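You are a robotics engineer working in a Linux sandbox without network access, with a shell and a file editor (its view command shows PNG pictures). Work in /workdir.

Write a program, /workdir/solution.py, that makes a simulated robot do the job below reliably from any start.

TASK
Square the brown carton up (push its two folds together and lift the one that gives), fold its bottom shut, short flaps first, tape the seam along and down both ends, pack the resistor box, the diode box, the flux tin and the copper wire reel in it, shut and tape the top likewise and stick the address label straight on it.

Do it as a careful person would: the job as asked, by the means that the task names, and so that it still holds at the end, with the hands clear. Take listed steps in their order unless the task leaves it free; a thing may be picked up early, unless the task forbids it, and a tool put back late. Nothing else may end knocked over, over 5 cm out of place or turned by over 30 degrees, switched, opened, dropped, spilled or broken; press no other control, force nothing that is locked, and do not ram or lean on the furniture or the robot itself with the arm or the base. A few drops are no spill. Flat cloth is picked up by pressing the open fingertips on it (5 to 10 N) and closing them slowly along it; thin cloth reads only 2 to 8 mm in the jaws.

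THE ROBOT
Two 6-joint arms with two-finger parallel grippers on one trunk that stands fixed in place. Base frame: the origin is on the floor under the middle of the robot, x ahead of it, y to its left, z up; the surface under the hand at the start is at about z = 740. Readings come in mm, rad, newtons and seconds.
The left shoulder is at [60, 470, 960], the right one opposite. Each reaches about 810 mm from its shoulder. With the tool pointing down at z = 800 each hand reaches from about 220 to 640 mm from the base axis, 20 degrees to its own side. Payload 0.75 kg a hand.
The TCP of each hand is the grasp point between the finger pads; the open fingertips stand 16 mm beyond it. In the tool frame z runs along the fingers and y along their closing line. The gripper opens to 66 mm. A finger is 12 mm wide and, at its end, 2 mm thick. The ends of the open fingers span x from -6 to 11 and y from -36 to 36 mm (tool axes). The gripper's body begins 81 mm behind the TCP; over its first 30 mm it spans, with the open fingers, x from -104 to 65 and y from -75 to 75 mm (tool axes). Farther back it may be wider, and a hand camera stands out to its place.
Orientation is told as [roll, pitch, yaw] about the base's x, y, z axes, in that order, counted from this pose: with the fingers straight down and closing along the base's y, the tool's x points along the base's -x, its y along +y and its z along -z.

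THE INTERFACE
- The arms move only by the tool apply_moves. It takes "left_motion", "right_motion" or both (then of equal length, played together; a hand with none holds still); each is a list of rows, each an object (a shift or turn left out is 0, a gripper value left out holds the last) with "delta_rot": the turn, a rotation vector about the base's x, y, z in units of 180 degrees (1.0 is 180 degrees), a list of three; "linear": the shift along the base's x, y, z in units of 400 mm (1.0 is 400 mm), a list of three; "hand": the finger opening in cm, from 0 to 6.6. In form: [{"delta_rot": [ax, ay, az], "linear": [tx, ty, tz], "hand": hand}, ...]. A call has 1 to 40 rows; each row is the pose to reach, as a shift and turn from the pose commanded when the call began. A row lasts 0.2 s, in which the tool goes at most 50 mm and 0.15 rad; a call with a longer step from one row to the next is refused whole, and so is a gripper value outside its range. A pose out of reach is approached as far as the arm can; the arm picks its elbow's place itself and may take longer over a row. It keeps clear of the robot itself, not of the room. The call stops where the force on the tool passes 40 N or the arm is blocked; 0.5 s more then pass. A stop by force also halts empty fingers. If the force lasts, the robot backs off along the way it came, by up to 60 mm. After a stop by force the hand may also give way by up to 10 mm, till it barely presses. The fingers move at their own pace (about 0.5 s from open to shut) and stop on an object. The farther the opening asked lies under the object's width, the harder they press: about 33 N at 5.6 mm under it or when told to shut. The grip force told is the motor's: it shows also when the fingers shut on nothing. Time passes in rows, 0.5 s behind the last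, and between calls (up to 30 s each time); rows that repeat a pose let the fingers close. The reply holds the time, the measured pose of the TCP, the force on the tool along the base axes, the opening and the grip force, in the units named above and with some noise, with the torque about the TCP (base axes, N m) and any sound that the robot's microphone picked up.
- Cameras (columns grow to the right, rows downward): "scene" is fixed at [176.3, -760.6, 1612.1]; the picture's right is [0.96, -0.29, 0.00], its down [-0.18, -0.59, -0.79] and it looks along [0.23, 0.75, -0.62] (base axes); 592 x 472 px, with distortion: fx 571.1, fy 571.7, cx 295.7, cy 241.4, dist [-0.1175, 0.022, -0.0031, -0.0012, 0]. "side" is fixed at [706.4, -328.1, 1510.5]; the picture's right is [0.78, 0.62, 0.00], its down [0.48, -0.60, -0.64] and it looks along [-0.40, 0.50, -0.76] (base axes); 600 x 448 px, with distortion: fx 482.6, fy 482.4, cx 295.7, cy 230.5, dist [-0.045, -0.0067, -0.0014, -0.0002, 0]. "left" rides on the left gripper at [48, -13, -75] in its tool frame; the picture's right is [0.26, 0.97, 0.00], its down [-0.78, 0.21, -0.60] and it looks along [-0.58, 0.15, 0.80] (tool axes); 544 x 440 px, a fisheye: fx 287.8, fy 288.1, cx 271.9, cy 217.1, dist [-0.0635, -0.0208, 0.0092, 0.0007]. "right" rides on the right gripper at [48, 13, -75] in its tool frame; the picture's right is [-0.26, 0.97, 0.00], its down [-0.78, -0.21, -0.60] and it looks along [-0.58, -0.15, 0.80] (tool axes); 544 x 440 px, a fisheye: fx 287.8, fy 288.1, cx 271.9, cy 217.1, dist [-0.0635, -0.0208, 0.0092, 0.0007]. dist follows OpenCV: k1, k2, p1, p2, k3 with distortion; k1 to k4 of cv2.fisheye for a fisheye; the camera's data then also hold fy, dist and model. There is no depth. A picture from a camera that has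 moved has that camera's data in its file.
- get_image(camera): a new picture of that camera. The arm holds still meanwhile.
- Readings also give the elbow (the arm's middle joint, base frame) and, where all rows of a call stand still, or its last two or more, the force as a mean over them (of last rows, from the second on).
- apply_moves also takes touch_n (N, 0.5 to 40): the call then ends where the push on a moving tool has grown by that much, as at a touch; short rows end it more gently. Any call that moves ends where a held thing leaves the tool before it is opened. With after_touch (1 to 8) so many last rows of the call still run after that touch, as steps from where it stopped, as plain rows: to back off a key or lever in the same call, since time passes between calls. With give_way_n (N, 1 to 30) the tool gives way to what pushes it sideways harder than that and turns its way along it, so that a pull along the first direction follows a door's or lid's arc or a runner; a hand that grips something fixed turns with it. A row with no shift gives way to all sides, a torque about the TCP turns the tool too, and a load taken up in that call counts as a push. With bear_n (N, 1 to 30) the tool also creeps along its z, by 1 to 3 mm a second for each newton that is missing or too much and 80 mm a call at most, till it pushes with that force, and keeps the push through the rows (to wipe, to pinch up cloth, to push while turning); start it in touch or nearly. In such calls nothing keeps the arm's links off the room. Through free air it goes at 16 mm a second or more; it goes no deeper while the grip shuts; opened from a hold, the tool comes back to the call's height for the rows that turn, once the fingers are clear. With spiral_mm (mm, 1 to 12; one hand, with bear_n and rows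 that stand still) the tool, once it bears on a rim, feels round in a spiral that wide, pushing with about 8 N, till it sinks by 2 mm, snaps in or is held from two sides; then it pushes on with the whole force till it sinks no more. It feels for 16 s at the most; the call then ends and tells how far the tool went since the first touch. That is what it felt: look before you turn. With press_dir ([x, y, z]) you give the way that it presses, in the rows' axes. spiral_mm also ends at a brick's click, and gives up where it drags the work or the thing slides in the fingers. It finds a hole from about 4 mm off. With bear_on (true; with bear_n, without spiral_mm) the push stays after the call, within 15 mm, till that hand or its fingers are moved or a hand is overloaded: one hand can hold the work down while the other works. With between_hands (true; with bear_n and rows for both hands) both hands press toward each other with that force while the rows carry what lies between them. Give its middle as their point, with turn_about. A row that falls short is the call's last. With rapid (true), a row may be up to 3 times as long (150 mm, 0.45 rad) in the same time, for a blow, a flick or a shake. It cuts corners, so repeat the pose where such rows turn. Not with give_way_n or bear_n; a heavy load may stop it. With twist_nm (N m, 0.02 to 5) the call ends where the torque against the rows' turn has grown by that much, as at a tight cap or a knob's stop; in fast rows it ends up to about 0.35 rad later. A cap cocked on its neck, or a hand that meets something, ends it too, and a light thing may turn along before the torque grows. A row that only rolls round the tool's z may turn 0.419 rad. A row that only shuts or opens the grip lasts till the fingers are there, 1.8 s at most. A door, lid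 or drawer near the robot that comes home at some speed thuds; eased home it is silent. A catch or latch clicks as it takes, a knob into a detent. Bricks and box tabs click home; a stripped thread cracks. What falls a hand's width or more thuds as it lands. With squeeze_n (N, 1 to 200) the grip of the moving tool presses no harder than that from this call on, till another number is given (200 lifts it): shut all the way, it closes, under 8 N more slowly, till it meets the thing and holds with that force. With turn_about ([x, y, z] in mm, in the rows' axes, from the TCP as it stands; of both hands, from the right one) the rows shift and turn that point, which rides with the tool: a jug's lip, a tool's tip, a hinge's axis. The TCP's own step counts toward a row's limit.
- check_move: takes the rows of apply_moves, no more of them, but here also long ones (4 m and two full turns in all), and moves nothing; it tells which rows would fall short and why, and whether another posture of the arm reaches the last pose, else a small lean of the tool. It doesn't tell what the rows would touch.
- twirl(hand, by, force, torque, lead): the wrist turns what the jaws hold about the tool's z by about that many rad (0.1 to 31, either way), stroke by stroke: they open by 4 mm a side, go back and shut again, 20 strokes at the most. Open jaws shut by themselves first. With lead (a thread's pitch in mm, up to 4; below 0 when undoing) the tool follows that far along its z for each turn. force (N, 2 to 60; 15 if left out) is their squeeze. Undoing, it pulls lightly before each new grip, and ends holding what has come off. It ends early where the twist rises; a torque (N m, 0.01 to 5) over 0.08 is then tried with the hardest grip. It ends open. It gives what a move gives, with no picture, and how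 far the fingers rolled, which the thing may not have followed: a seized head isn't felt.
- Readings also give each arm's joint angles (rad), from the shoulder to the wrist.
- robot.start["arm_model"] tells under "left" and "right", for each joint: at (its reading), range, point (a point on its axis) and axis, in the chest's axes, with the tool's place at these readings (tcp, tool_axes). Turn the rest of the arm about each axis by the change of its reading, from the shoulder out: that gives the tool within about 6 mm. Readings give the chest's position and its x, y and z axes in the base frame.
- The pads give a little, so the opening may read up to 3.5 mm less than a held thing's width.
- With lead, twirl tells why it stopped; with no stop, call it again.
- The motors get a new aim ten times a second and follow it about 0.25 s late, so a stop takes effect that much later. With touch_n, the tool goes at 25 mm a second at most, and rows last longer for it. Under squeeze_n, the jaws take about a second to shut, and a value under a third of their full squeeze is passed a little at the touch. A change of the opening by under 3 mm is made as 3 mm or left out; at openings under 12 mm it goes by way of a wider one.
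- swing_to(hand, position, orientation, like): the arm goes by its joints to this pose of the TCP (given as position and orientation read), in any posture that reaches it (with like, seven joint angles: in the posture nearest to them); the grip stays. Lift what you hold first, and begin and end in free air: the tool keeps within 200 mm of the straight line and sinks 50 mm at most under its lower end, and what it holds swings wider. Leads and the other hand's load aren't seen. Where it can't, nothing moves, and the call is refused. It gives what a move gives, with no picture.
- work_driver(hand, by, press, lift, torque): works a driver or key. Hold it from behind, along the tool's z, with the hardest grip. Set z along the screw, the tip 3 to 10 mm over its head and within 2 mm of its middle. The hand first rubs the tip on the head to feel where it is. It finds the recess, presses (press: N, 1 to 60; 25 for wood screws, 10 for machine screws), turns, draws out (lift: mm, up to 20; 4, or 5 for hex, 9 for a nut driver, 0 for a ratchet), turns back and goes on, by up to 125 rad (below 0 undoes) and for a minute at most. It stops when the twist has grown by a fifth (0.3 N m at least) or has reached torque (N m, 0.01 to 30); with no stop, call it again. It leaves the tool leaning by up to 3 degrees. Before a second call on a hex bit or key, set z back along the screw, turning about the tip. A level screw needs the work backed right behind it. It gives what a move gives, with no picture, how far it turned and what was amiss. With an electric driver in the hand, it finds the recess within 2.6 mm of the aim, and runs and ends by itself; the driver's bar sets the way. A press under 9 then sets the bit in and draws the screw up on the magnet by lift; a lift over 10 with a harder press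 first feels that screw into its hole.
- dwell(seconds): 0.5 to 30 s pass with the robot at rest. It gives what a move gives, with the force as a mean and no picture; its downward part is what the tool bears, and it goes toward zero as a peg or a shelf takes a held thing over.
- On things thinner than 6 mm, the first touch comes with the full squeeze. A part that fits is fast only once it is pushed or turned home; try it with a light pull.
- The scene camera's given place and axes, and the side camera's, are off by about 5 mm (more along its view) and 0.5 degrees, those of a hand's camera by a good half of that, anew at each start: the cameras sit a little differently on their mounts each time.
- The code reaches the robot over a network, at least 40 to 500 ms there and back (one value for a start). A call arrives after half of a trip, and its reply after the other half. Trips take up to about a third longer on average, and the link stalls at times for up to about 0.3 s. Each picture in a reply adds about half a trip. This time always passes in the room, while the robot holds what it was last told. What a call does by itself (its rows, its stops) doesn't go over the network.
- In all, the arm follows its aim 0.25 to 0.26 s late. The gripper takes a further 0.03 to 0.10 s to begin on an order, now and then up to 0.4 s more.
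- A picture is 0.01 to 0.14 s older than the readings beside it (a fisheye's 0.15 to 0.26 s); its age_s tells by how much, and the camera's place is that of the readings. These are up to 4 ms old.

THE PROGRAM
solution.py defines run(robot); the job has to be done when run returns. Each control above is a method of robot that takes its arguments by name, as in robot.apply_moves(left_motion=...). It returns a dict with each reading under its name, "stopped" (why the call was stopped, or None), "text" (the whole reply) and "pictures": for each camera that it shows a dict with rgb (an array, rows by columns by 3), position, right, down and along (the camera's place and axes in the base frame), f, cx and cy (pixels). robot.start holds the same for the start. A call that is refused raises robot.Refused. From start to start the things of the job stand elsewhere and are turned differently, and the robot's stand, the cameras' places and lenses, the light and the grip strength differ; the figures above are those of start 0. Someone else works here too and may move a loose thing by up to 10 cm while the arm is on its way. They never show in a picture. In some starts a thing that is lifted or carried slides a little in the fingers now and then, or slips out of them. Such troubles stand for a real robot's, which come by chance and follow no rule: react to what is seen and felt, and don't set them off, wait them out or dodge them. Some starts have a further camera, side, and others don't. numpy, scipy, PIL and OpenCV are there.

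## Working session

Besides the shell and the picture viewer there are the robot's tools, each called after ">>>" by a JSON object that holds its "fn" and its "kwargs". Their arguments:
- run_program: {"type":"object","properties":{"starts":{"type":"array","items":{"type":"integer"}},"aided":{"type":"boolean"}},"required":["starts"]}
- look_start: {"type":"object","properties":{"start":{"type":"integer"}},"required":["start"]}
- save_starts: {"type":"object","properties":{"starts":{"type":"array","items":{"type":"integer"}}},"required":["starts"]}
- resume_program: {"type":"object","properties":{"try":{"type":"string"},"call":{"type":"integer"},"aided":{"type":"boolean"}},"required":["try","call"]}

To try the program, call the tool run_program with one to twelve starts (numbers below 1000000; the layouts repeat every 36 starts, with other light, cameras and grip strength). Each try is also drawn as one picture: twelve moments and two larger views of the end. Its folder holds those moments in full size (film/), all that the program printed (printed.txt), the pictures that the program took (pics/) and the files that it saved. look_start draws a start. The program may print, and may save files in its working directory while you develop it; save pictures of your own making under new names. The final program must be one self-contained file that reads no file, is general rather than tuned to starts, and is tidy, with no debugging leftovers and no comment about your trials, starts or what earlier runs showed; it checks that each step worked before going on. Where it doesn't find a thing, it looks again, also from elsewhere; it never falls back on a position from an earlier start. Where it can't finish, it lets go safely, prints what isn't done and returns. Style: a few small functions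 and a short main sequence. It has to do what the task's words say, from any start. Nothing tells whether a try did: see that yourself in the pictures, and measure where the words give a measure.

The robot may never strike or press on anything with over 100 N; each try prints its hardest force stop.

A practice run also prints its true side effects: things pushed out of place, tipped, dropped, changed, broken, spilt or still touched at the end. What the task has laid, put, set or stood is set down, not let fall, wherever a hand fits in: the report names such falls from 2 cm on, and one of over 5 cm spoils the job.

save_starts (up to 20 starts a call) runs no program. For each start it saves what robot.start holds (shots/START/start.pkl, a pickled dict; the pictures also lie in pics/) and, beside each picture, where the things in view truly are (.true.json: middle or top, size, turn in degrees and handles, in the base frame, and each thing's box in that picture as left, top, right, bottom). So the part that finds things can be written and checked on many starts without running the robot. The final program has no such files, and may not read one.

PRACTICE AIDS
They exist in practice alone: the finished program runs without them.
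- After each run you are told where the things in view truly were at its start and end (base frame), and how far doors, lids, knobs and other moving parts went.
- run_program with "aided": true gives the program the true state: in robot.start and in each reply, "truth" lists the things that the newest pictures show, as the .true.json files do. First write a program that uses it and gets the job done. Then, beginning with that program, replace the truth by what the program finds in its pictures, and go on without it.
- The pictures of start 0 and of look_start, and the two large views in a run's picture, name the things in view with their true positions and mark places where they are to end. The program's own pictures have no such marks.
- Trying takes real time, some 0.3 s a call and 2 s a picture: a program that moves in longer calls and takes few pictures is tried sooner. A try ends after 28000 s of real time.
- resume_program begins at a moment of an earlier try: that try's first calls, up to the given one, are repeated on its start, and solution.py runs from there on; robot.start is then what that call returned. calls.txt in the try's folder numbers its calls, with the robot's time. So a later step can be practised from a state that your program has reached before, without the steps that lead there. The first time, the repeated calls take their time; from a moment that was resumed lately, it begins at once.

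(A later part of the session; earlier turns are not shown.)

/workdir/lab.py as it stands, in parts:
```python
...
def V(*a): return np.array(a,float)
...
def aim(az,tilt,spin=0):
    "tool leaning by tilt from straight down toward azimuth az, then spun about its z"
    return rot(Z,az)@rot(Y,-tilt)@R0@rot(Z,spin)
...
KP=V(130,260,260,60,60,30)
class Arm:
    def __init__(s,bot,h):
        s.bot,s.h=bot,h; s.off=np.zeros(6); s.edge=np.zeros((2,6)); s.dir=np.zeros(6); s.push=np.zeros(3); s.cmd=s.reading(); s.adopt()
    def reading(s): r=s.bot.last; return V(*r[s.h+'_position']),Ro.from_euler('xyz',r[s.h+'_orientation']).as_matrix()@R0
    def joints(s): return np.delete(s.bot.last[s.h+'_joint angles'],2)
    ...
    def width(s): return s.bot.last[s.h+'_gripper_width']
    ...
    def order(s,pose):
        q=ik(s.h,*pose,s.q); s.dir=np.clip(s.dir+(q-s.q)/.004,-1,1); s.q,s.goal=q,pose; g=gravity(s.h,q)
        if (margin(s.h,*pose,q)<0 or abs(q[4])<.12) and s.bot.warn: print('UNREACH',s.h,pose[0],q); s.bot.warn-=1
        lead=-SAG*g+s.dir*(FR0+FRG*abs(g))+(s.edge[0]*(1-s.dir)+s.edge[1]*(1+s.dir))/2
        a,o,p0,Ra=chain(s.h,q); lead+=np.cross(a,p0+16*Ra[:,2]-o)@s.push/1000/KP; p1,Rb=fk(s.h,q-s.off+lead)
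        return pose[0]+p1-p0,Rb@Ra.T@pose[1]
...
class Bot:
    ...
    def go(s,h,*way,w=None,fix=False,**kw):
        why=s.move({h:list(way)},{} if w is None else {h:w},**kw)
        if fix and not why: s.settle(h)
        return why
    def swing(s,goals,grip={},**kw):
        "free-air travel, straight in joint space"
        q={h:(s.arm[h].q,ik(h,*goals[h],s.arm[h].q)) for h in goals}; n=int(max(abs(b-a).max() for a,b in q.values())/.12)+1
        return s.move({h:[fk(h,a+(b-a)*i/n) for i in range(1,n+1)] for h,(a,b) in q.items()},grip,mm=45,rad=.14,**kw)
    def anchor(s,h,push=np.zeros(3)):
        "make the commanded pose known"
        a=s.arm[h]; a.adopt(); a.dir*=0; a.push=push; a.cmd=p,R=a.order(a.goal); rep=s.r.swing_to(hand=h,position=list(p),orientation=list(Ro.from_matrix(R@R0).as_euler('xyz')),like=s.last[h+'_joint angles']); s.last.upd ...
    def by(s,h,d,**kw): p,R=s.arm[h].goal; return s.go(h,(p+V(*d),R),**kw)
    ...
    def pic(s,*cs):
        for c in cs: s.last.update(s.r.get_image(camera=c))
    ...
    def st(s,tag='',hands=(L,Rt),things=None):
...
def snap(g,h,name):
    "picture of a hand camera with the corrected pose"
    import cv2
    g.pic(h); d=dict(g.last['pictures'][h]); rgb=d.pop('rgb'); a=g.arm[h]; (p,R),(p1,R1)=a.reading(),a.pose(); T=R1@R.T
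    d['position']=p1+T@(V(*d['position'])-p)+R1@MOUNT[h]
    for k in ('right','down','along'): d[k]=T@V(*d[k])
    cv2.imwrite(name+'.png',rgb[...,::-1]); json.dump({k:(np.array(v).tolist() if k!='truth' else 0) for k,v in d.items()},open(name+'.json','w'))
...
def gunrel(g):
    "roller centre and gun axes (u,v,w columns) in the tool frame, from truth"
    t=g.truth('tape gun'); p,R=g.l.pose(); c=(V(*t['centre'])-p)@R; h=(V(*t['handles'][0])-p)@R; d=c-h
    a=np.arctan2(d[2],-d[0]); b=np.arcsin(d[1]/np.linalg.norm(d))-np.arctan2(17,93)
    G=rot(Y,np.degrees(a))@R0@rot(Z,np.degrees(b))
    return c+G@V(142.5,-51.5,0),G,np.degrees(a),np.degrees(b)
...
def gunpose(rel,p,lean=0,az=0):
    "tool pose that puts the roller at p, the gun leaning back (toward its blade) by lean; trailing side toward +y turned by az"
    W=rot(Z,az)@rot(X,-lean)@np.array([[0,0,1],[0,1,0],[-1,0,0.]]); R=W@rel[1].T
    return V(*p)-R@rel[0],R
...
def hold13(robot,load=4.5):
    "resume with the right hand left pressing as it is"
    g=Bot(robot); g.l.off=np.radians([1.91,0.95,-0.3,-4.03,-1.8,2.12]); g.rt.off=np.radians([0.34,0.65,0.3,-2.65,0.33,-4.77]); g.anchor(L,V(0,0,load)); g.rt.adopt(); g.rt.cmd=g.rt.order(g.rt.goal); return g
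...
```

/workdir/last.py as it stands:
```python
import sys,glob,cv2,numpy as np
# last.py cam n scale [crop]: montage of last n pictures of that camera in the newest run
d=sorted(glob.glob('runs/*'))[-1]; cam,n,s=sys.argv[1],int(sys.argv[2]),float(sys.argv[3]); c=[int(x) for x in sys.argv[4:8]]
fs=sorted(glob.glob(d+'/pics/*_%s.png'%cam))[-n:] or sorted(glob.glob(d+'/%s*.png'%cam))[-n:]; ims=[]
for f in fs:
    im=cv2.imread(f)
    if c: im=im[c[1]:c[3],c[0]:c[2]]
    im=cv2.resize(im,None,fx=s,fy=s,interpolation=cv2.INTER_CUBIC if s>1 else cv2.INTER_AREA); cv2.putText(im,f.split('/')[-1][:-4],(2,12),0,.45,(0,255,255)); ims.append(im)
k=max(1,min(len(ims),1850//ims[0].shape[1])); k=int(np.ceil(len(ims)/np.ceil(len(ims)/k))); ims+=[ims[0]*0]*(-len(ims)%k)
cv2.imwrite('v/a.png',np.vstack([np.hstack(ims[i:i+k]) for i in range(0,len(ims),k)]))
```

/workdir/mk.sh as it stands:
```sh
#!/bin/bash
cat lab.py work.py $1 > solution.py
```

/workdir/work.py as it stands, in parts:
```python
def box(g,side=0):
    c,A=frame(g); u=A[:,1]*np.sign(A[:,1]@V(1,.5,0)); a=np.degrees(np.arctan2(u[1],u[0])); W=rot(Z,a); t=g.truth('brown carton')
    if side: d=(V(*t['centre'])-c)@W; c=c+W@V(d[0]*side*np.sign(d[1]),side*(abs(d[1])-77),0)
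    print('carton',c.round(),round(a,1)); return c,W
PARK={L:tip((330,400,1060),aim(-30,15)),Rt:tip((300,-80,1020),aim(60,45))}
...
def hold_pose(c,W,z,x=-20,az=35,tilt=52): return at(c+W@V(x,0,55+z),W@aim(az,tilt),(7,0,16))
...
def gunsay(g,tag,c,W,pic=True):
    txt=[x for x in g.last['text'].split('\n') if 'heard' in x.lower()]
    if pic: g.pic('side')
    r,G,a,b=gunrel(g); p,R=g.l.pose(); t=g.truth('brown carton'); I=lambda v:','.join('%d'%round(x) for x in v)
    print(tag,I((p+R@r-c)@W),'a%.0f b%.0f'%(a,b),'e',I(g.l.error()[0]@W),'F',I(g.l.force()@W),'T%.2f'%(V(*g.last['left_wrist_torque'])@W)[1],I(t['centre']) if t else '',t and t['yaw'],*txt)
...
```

View /workdir/v/a.png

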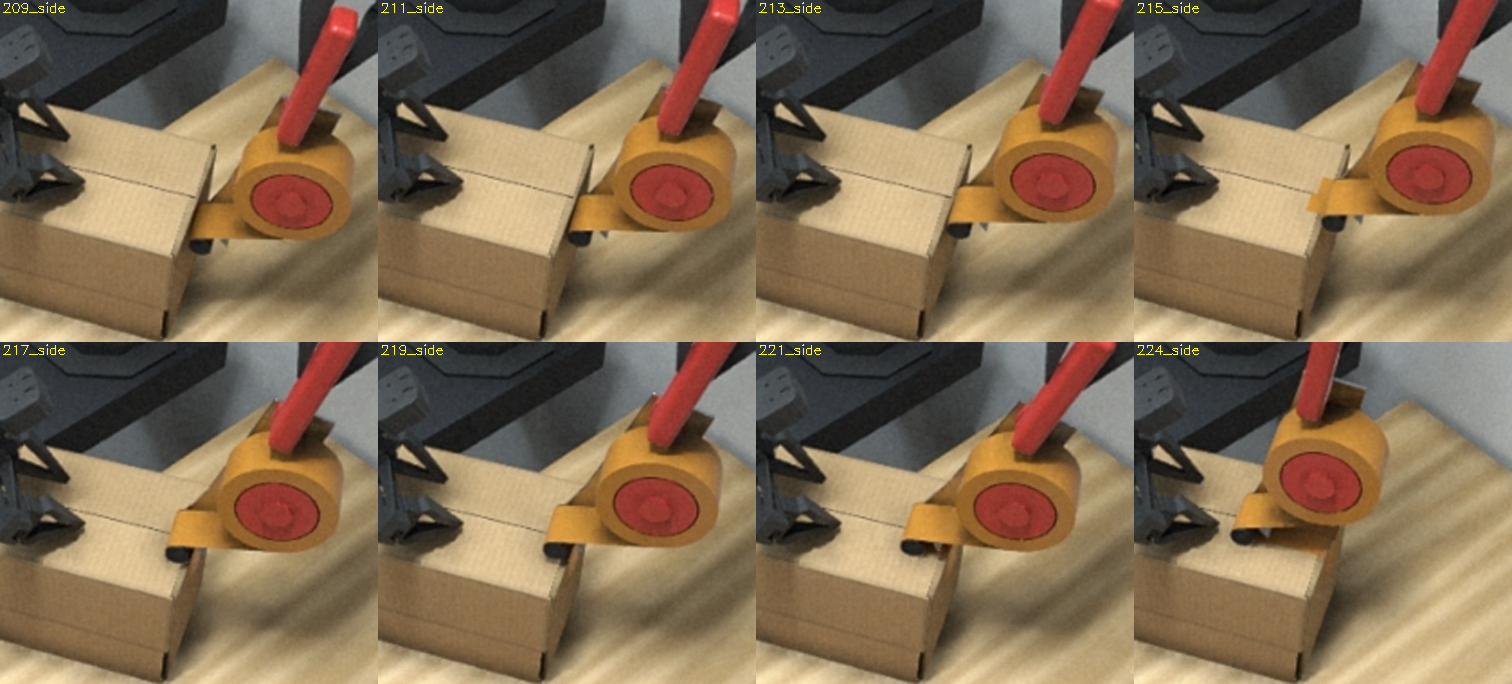

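```bash
cd /workdir && cat > e25.py <<'EOF'
def run(robot):
    g=hold13(robot,-4.5); g.anchor(Rt,V(0,0,-10)); g.pic('side'); c,W=box(g); g.told|={'heard: rip','heard: rip, rip','heard: rip, rip, rip'}
    az=np.degrees(np.arctan2(W[1,0],W[0,0])); rel=gunrel(g); top=c+55*Z; say=lambda t:gunsay(g,t,top,W)
    P=lambda x,z,lean:gunpose(rel,top+W@V(x,0,z),lean,az-90)
    g.rt.push=V(0,0,0); g.by(Rt,(0,0,25)); g.go(Rt,hold_pose(c+W@V(0,-130,0),W,60,az=60,tilt=60)); say('free')
    g.go(L,P(0,9,-5),P(-40,9,-20),mm=6,hold=1); say('mid'); g.go(L,P(-85,9,-35),mm=6,hold=1); say('end')
    H=lambda z:hold_pose(c+W@V(0,-35,0),W,z,x=15,az=60,tilt=60)
    g.go(Rt,H(30),fix=True); g.go(Rt,H(2),mm=6); g.rt.push=V(0,0,-16); g.go(Rt,H(-3),hold=3); g.st('held',(Rt,))
    g.l.push=V(0,0,-2)
    for x in (-105,-120,-135): g.go(L,P(x,9,-42),mm=4,hold=1); say(x)
    g.l.push=V(0,0,4.5); g.go(L,P(-140,-8,-56),mm=6,hold=1); say('round'); print(g.l.joints())
    for x in (-105,-98,-91,-84,-77):
        g.go(L,P(x,-2,-56),mm=4,hold=2); heard='heard' in g.last['text']; say((x,round(g.l.width(),1)))
        if heard: break
    x+=5
    for z in (-15,-30,-45): g.go(L,P(x,z,-56),mm=4,hold=1); say((x,z))
    for l in (-45,-35): g.go(L,P(x-5,-45,l),mm=4,rad=.05,hold=2); say('cut%d'%l)
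    g.go(L,P(-150,-50,-35),mm=5,hold=1); say('off'); g.go(L,P(-170,40,-35),mm=8,hold=1); say('up')
    g.rt.push=V(0,0,0); g.by(Rt,(0,-30,60)); g.swing({Rt:PARK[Rt]}); g.go(L,(V(400,400,1200),aim(-63,35))); g.pic('side','scene')
EOF
./mk.sh e25.py; tail -1 runs/059_start13/calls.txt
```

```text
184 297.6 s get_image
```

>>> {"fn": "resume_program", "kwargs": {"try": "059_start13", "call": 184, "aided": true}}

```text
start 13: the program ran to its end; ended at 363 s after 43 calls; force stops 0; side effects: pc gun is still touched; picture: runs/060_start13/film.png
truly, at the start (base frame, mm): resistor box middle [296.0, 14.0, 755.0], turned 74.0 degrees; brown carton inside top [395.0, 345.0, 818.0], turned -90.0 degrees; diode box middle [450.0, 29.0, 754.0], turned 63.0 degrees; flux tin middle [406.0, -80.0, 753.0], turned -90.0 degrees; copper wire reel middle [320.0, -96.0, 756.0], turned -90.0 degrees; address label middle [545.0, -25.0, 815.0], turned -90.0 degrees; brown carton left bottom flap middle [355.0, 380.0, 748.0], turned to 0.0 degrees (shut 90.0, open 0.0); brown carton front bottom flap middle [351.0, 345.0, 742.0], turned to 0.0 degrees (shut 90.0, open 0.0); brown carton left wall middle [440.0, 380.0, 748.0], turned to 2.0 degrees (shut 90.0, open 0.0); brown carton back bottom flap middle [351.0, 195.0, 751.0], turned to 0.0 degrees (shut 90.0, open 0.0); brown carton right bottom flap middle [355.0, 160.0, 744.0], turned to -0.0 degrees (shut 90.0, open 0.0); red tape gun middle [443.0, 550.0, 769.0], turned 0.0 degrees; brown carton left top flap middle [525.0, 380.0, 748.0], turned to 0.0 degrees (shut 90.0, open 0.0); black banana plug middle [329.0, -191.0, 746.0], turned 90.0 degrees; brown carton front top flap middle [529.0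, 345.0, 742.0], turned to 0.0 degrees (shut 90.0, open 0.0); brown carton back wall middle [440.0, 195.0, 751.0], turned to 178.0 degrees (shut 90.0, open 0.0)
truly, at the end (base frame, mm): brown carton middle [400.0, 129.0, 866.0], turned 32.0 degrees; resistor box middle [296.0, 14.0, 755.0], turned 74.0 degrees; brown carton inside top [360.0, 194.0, 911.0], turned 32.0 degrees; diode box middle [450.0, 29.0, 754.0], turned 63.0 degrees; flux tin middle [406.0, -80.0, 753.0], turned -90.0 degrees; copper wire reel middle [320.0, -96.0, 756.0], turned -90.0 degrees; address label middle [545.0, -25.0, 815.0], turned -90.0 degrees; red tape gun middle [411.0, 395.0, 1106.0], turned -80.0 degrees; brown carton left bottom flap middle [300.0, 156.0, 910.0], turned to 95.1 degrees (shut 90.0, open 0.0); brown carton left wall middle [267.0, 137.0, 866.0], turned to 87.7 degrees (shut 90.0, open 0.0); brown carton front bottom flap middle [380.0, 162.0, 917.0], turned to 90.5 degrees (shut 90.0, open 0.0); black banana plug middle [329.0, -191.0, 746.0], turned 90.0 degrees; green banana plug middle [298.0, -224.0, 746.0], turned 90.0 degrees; blue banana plug middle [391.0, -188.0, 746.0], turned 90.0 degrees; red banana plug middle [360.0, -226.0, 746.0], turned 90.0 degrees; brown carton left top flap middle [267.0, 137.0, 782.0], turned to 0.0 degrees (shut 90.0, open 0.0)
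truly, parts that move: brown carton left bottom flap turns from 90 (shut) to 0 (open) degrees: 0 at the start, 0 to 95.1 on the way, 95.1 at the end; brown carton front bottom flap turns from 90 (shut) to 0 (open) degrees: 0 at the start, 0 to 90.5 on the way, 90.5 at the end; brown carton left wall turns from 90 (shut) to 0 (open) degrees: 2 at the start, 2 to 87.7 on the way, 87.7 at the end; brown carton back bottom flap turns from 90 (shut) to 0 (open) degrees: 0 at the start, 0 to 90.5 on the way, 90.1 at the end; brown carton right bottom flap turns from 90 (shut) to 0 (open) degrees: -0 at the start, -0 to 94.1 on the way, 94.1 at the end; brown carton left top flap turns from 90 (shut) to 0 (open) degrees: 0 at the start, 0 to 0 on the way, 0 at the end; brown carton front top flap turns from 90 (shut) to 0 (open) degrees: 0 at the start, 0 to 1.1 on the way, 1.1 at the end; brown carton back wall turns from 90 (shut) to 0 (open) degrees: 178 at the start, 92.3 to 178 on the way, 92.3 at the end
carton [362. 196. 866.] 31.8
free 23,-7,9 a120 b-1 e 1,-1,0 F 1,-2,4 T0.24 400,129,866 32.0
mid -35,6,8 a121 b0 e -1,-4,2 F 1,-1,2 T-0.02 400,129,866 32.0 heard: rip, rip, rip
end -74,2,8 a120 b2 e 2,0,6 F 4,4,-5 T0.08 400,129,866 32.0 heard: rip, rip
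held t321 |r 393,177,924 e0,0,0 F1,2,24 w62 | [carton 400,129,866 y32.0 t90] bb90 fb90 lb95 lw87@267,137,866 rb94 rw87@457,255,866
-105 -97,-1,8 a120 b1 e 0,-1,5 F 4,5,-6 T0.28 400,129,866 32.0
-120 -118,-1,5 a121 b0 e 2,-1,5 F 3,5,-6 T0.40 400,129,866 32.0
-135 -132,-1,5 a120 b0 e 1,-1,6 F 4,5,-8 T0.40 400,129,866 32.0
round -137,-8,-4 a120 b-1 e 0,0,-2 F 4,4,-6 T0.59 400,129,866 32.0
[ 1.86  0.3   1.42 -0.96  1.74  0.58]
TEXT heard: snap, rip
(-105, 22.9) -126,-16,-19 a118 b-6 e 7,-1,1 F -11,-5,-3 T1.21 400,129,866 32.0 heard: snap, rip
(-100, -15) -126,-18,-32 a118 b-6 e 9,-2,0 F -12,-5,-2 T1.43 400,129,866 32.0
(-100, -30) -125,-17,-46 a118 b-6 e 8,-3,-2 F -8,1,-1 T1.50 400,129,866 32.0
(-100, -45) -126,-17,-62 a118 b-6 e 8,-2,-1 F -8,0,-1 T1.48 400,129,866 32.0
TEXT heard: snap
cut-45 -127,-14,-60 a118 b-6 e 5,0,3 F -8,-5,-4 T0.89 400,129,866 32.0 heard: snap
cut-35 -131,-17,-54 a117 b-5 e 6,-1,0 F -9,-5,0 T0.75 400,129,866 32.0
off -168,-14,-58 a118 b-6 e 1,0,-1 F 4,4,-7 T0.45 400,129,866 32.0
up -186,-16,32 a118 b-6 e -1,1,-1 F 5,4,-9 T0.43 400,129,866 32.0
```

```bash
cd /workdir && python3 last.py side 18 1.1 130 40 400 290
```

```text
(no output)
```

View /workdir/v/a.png

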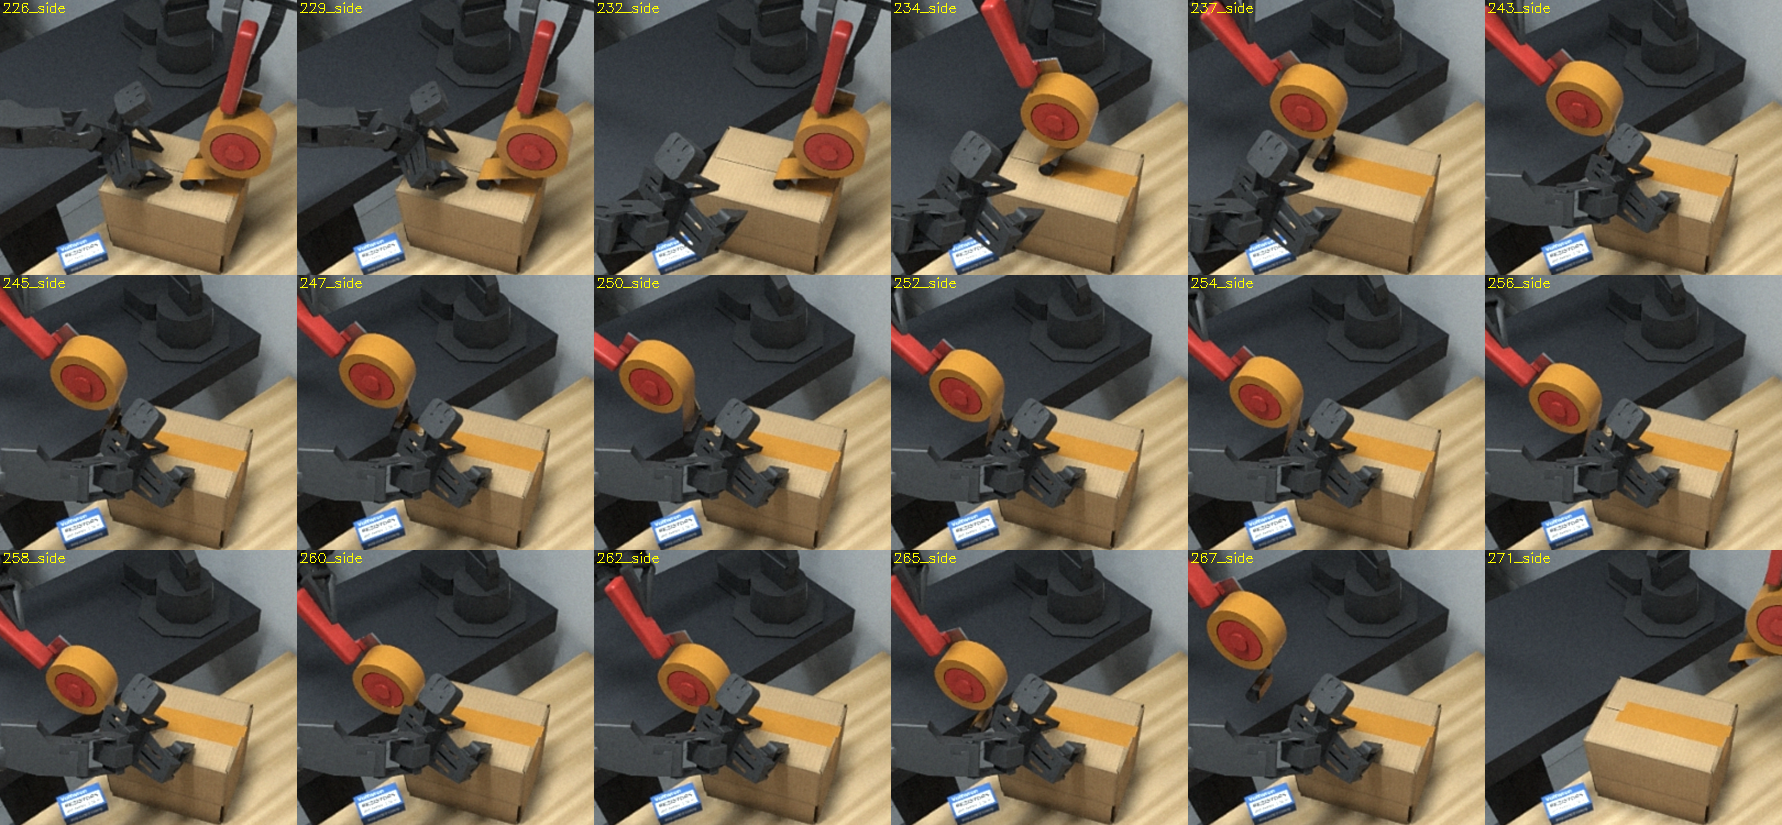

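```bash
cd /workdir && python3 last.py scene 1 4 170 150 360 350
```

```text
(no output)
```

View /workdir/v/a.png

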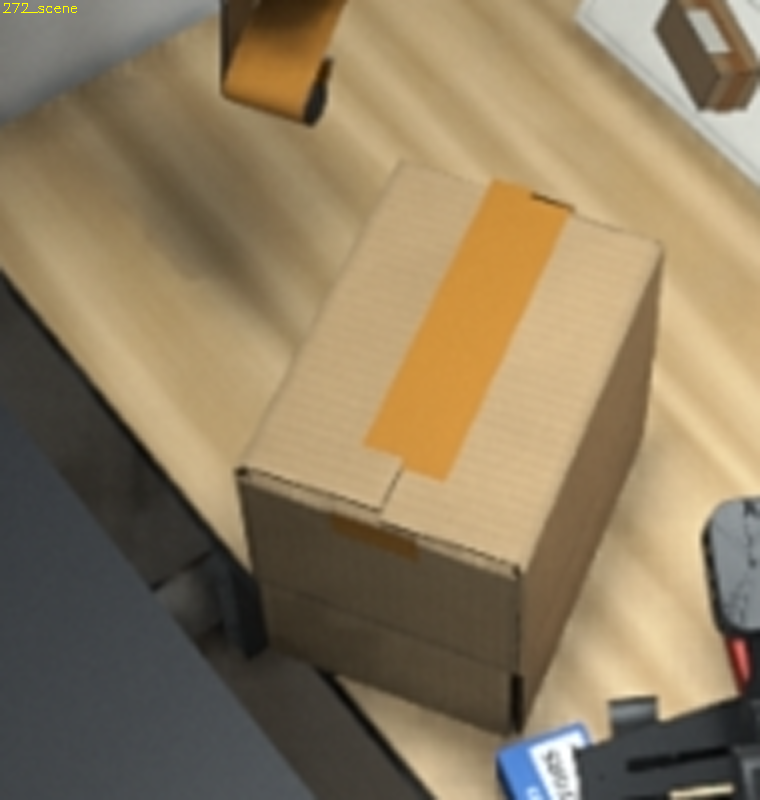

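```bash
cd /workdir && python3 - <<'EOF'
s=open('lab.py').read()
s=s.replace("s.push=np.zeros(3); s.cmd=s.reading()","s.push=np.zeros(3); s.load=np.zeros(3); s.where=V(0,0,16); s.cmd=s.reading()")
s=s.replace("lead+=np.cross(a,p0+16*Ra[:,2]-o)@s.push/1000/KP;","lead+=(np.cross(a,p0+16*Ra[:,2]-o)@s.push+np.cross(a,p0+Ra@s.where-o)@s.load)/1000/KP;")
open('lab.py','w').write(s)
EOF
cat > e25.py <<'EOF'
def run(robot):
    g=hold13(robot); g.anchor(Rt); g.pic('side'); c,W=box(g); g.told|={'heard: rip','heard: rip, rip','heard: rip, rip, rip'}
    az=np.degrees(np.arctan2(W[1,0],W[0,0])); rel=gunrel(g); top=c+55*Z; say=lambda t:gunsay(g,t,top,W); g.l.where=rel[0]; snap(g,L,'left0'); snap(g,Rt,'right0')
    P=lambda x,z,lean,y=0:gunpose(rel,top+W@V(x,y,z),lean,az-90)
    H=lambda z:hold_pose(c+W@V(0,-35,0),W,z,x=15,az=60,tilt=60)
    g.swing({Rt:H(60)}); g.go(Rt,H(30),fix=True); g.go(Rt,H(2),mm=6); g.rt.push=V(0,0,-16); g.go(Rt,H(-3),hold=3); g.st('held',(Rt,))
    g.go(L,P(-60,60,-20),P(-160,40,-50),P(-150,-20,-56),fix=True); say('pre'); rel=gunrel(g); snap(g,L,'left1'); snap(g,Rt,'right1')
    for y in (8,0):
      for x in (-125,-110,-100):
        g.go(L,P(x,-12,-56,y),mm=4,hold=2); say((x,y))
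      g.go(L,P(-100,-28,-56,y),mm=4,hold=2); say('dn'); snap(g,L,'left2')
      g.go(L,P(-150,-20,-56),mm=6,fix=True); say('pre'); rel=gunrel(g)
    g.go(L,P(-150,35,-40),P(-70,30,-30),fix=True); rel=gunrel(g); g.go(L,P(-70,11,-30),mm=3,hold=1); say('on'); g.l.load=V(0,0,-9); g.go(L,P(-70,11,-30),hold=3); say('press'); snap(g,L,'left3')
    for x in (-85,-100,-110): g.go(L,P(x,11,-35),mm=4,hold=1); say(x)
    g.l.load=V(0,0,0); g.go(L,P(-140,30,-35),mm=5,hold=1); say('off');g.go(L,P(-170,90,-35),mm=5,hold=1); say('off')
    g.rt.push=V(0,0,0); g.by(Rt,(0,-30,60)); g.swing({Rt:PARK[Rt]}); g.go(L,(V(400,400,1200),aim(-63,35))); g.pic('side','scene')
EOF
./mk.sh e25.py; tail -1 runs/060_start13/calls.txt
```

```text
227 363.3 s get_image
```

>>> {"fn": "resume_program", "kwargs": {"try": "060_start13", "call": 227, "aided": true}}

```text
start 13: the program crashed; ended at 366 s after 5 calls; force stops 0; side effects: pc gun is still touched; picture: runs/061_start13/film.png
truly, at the start (base frame, mm): resistor box middle [296.0, 14.0, 755.0], turned 74.0 degrees; brown carton inside top [395.0, 345.0, 818.0], turned -90.0 degrees; diode box middle [450.0, 29.0, 754.0], turned 63.0 degrees; flux tin middle [406.0, -80.0, 753.0], turned -90.0 degrees; copper wire reel middle [320.0, -96.0, 756.0], turned -90.0 degrees; address label middle [545.0, -25.0, 815.0], turned -90.0 degrees; brown carton left bottom flap middle [355.0, 380.0, 748.0], turned to 0.0 degrees (shut 90.0, open 0.0); brown carton front bottom flap middle [351.0, 345.0, 742.0], turned to 0.0 degrees (shut 90.0, open 0.0); brown carton left wall middle [440.0, 380.0, 748.0], turned to 2.0 degrees (shut 90.0, open 0.0); brown carton back bottom flap middle [351.0, 195.0, 751.0], turned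 to 0.0 degrees (shut 90.0, open 0.0); brown carton right bottom flap middle [355.0, 160.0, 744.0], turned to -0.0 degrees (shut 90.0, open 0.0); red tape gun middle [443.0, 550.0, 769.0], turned 0.0 degrees; brown carton left top flap middle [525.0, 380.0, 748.0], turned to 0.0 degrees (shut 90.0, open 0.0); black banana plug middle [329.0, -191.0, 746.0], turned 90.0 degrees; brown carton front top flap middle [529.0, 345.0, 742.0], turned to 0.0 degrees (shut 90.0, open 0.0); brown carton back wall middle [440.0, 195.0, 751.0], turned to 178.0 degrees (shut 90.0, open 0.0)
truly, at the end (base frame, mm): brown carton middle [400.0, 129.0, 866.0], turned 32.0 degrees; resistor box middle [296.0, 14.0, 755.0], turned 74.0 degrees; brown carton inside top [360.0, 194.0, 911.0], turned 32.0 degrees; diode box middle [450.0, 29.0, 754.0], turned 63.0 degrees; flux tin middle [406.0, -80.0, 753.0], turned -90.0 degrees; copper wire reel middle [320.0, -96.0, 756.0], turned -90.0 degrees; address label middle [545.0, -25.0, 815.0], turned -90.0 degrees; red tape gun middle [411.0, 394.0, 1107.0], turned -80.0 degrees; brown carton left bottom flap middle [300.0, 156.0, 910.0], turned to 95.1 degrees (shut 90.0, open 0.0); brown carton left wall middle [267.0, 137.0, 866.0], turned to 87.7 degrees (shut 90.0, open 0.0); brown carton front bottom flap middle [380.0, 162.0, 917.0], turned to 90.5 degrees (shut 90.0, open 0.0); black banana plug middle [329.0, -191.0, 746.0], turned 90.0 degrees; green banana plug middle [298.0, -224.0, 746.0], turned 90.0 degrees; blue banana plug middle [391.0, -188.0, 746.0], turned 90.0 degrees; red banana plug middle [360.0, -226.0, 746.0], turned 90.0 degrees; brown carton left top flap middle [267.0, 137.0, 782.0], turned to 0.0 degrees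 (shut 90.0, open 0.0)
truly, parts that move: brown carton left bottom flap turns from 90 (shut) to 0 (open) degrees: 0 at the start, 0 to 95.1 on the way, 95.1 at the end; brown carton front bottom flap turns from 90 (shut) to 0 (open) degrees: 0 at the start, 0 to 90.5 on the way, 90.5 at the end; brown carton left wall turns from 90 (shut) to 0 (open) degrees: 2 at the start, 2 to 87.7 on the way, 87.7 at the end; brown carton back bottom flap turns from 90 (shut) to 0 (open) degrees: 0 at the start, 0 to 90.5 on the way, 90.1 at the end; brown carton right bottom flap turns from 90 (shut) to 0 (open) degrees: -0 at the start, -0 to 94.1 on the way, 94.1 at the end; brown carton left top flap turns from 90 (shut) to 0 (open) degrees: 0 at the start, 0 to 0 on the way, 0 at the end; brown carton front top flap turns from 90 (shut) to 0 (open) degrees: 0 at the start, 0 to 1.1 on the way, 1.1 at the end; brown carton back wall turns from 90 (shut) to 0 (open) degrees: 178 at the start, 92.3 to 178 on the way, 92.3 at the end
Traceback (most recent call last):
  File "solution.py", line 266, in run
    g=hold13(robot); g.anchor(Rt); g.pic('side'); c,W=box(g); g.told|={'heard: rip','heard: rip, rip','heard: rip, rip, rip'}
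                                                      ~~~^^^
  File "solution.py", line 185, in box
    c,A=frame(g); u=A[:,1]*np.sign(A[:,1]@V(1,.5,0)); a=np.degrees(np.arctan2(u[1],u[0])); W=rot(Z,a); t=g.truth('brown carton')
        ~~~~~^^^
  File "solution.py", line 172, in frame
    l,r=seen['brown carton left wall'],seen['brown carton right wall']; u=V(*l['centre'])-V(*r['centre']); u/=np.linalg.norm(u); a=-V(*l['axis'])
                                       ~~~~^^^^^^^^^^^^^^^^^^^^^^^^^^^
KeyError: 'brown carton right wall'
```

```bash
cd /workdir && python3 -c "
import cv2,glob,numpy as np
d=sorted(glob.glob('runs/*'))[-1]
a=[cv2.imread(f'{d}/{n}.png') for n in ('left0','left1','left3','right0','right1')]+[cv2.resize(cv2.imread(sorted(glob.glob(d+'/pics/*scene.png'))[-1])[150:350,140:387],(544,440))]
cv2.imwrite('v/a.png',np.vstack([np.hstack(a[:3]),np.hstack(a[3:])]))"
```

```text
[ WARN:0@0.010] global loadsave.cpp:275 findDecoder imread_('runs/061_start13/left0.png'): can't open/read file: check file path/integrity
[ WARN:0@0.010] global loadsave.cpp:275 findDecoder imread_('runs/061_start13/left1.png'): can't open/read file: check file path/integrity
[ WARN:0@0.010] global loadsave.cpp:275 findDecoder imread_('runs/061_start13/left3.png'): can't open/read file: check file path/integrity
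[ WARN:0@0.010] global loadsave.cpp:275 findDecoder imread_('runs/061_start13/right0.png'): can't open/read file: check file path/integrity
[ WARN:0@0.010] global loadsave.cpp:275 findDecoder imread_('runs/061_start13/right1.png'): can't open/read file: check file path/integrity
Traceback (most recent call last):
  File "<string>", line 5, in <module>
    cv2.imwrite('v/a.png',np.vstack([np.hstack(a[:3]),np.hstack(a[3:])]))
                                                      ~~~~~~~~~^^^^^^^
ValueError: all the input arrays must have same number of dimensions, but the array at index 0 has 1 dimension(s) and the array at index 2 has 3 dimension(s)
```

View /workdir/v/a.png

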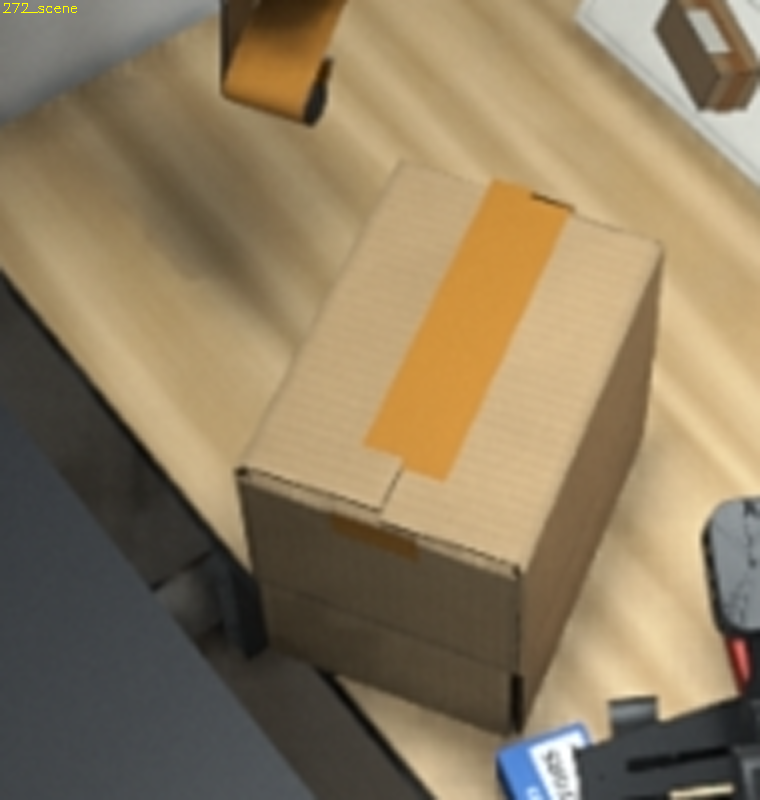

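```bash
cd /workdir; ls
```

```text
an1.py
an10.py
an2.py
an3.py
an4.py
an5.py
an6.py
an7.py
an8.py
an9.py
ba1.pkl
ba13.pkl
ba6.pkl
bb1.pkl
bb13.pkl
bb6.pkl
both.sh
calib.py
cam.py
chk.py
e1.py
e10.py
e11.py
e12.py
e13.py
e14.py
e15.py
e16.py
e17.py
e18.py
e19.py
e2.py
e20.py
e21.py
e22.py
e23.py
e24.py
e25.py
e3.py
e4.py
e5.py
e6.py
e7.py
e8.py
e9.py
geo.py
lab.py
last.py
lay.py
mk.sh
mont.py
pics
runs
shots
solution.py
start0
t1.py
tr.py
up.py
v
work.py
```

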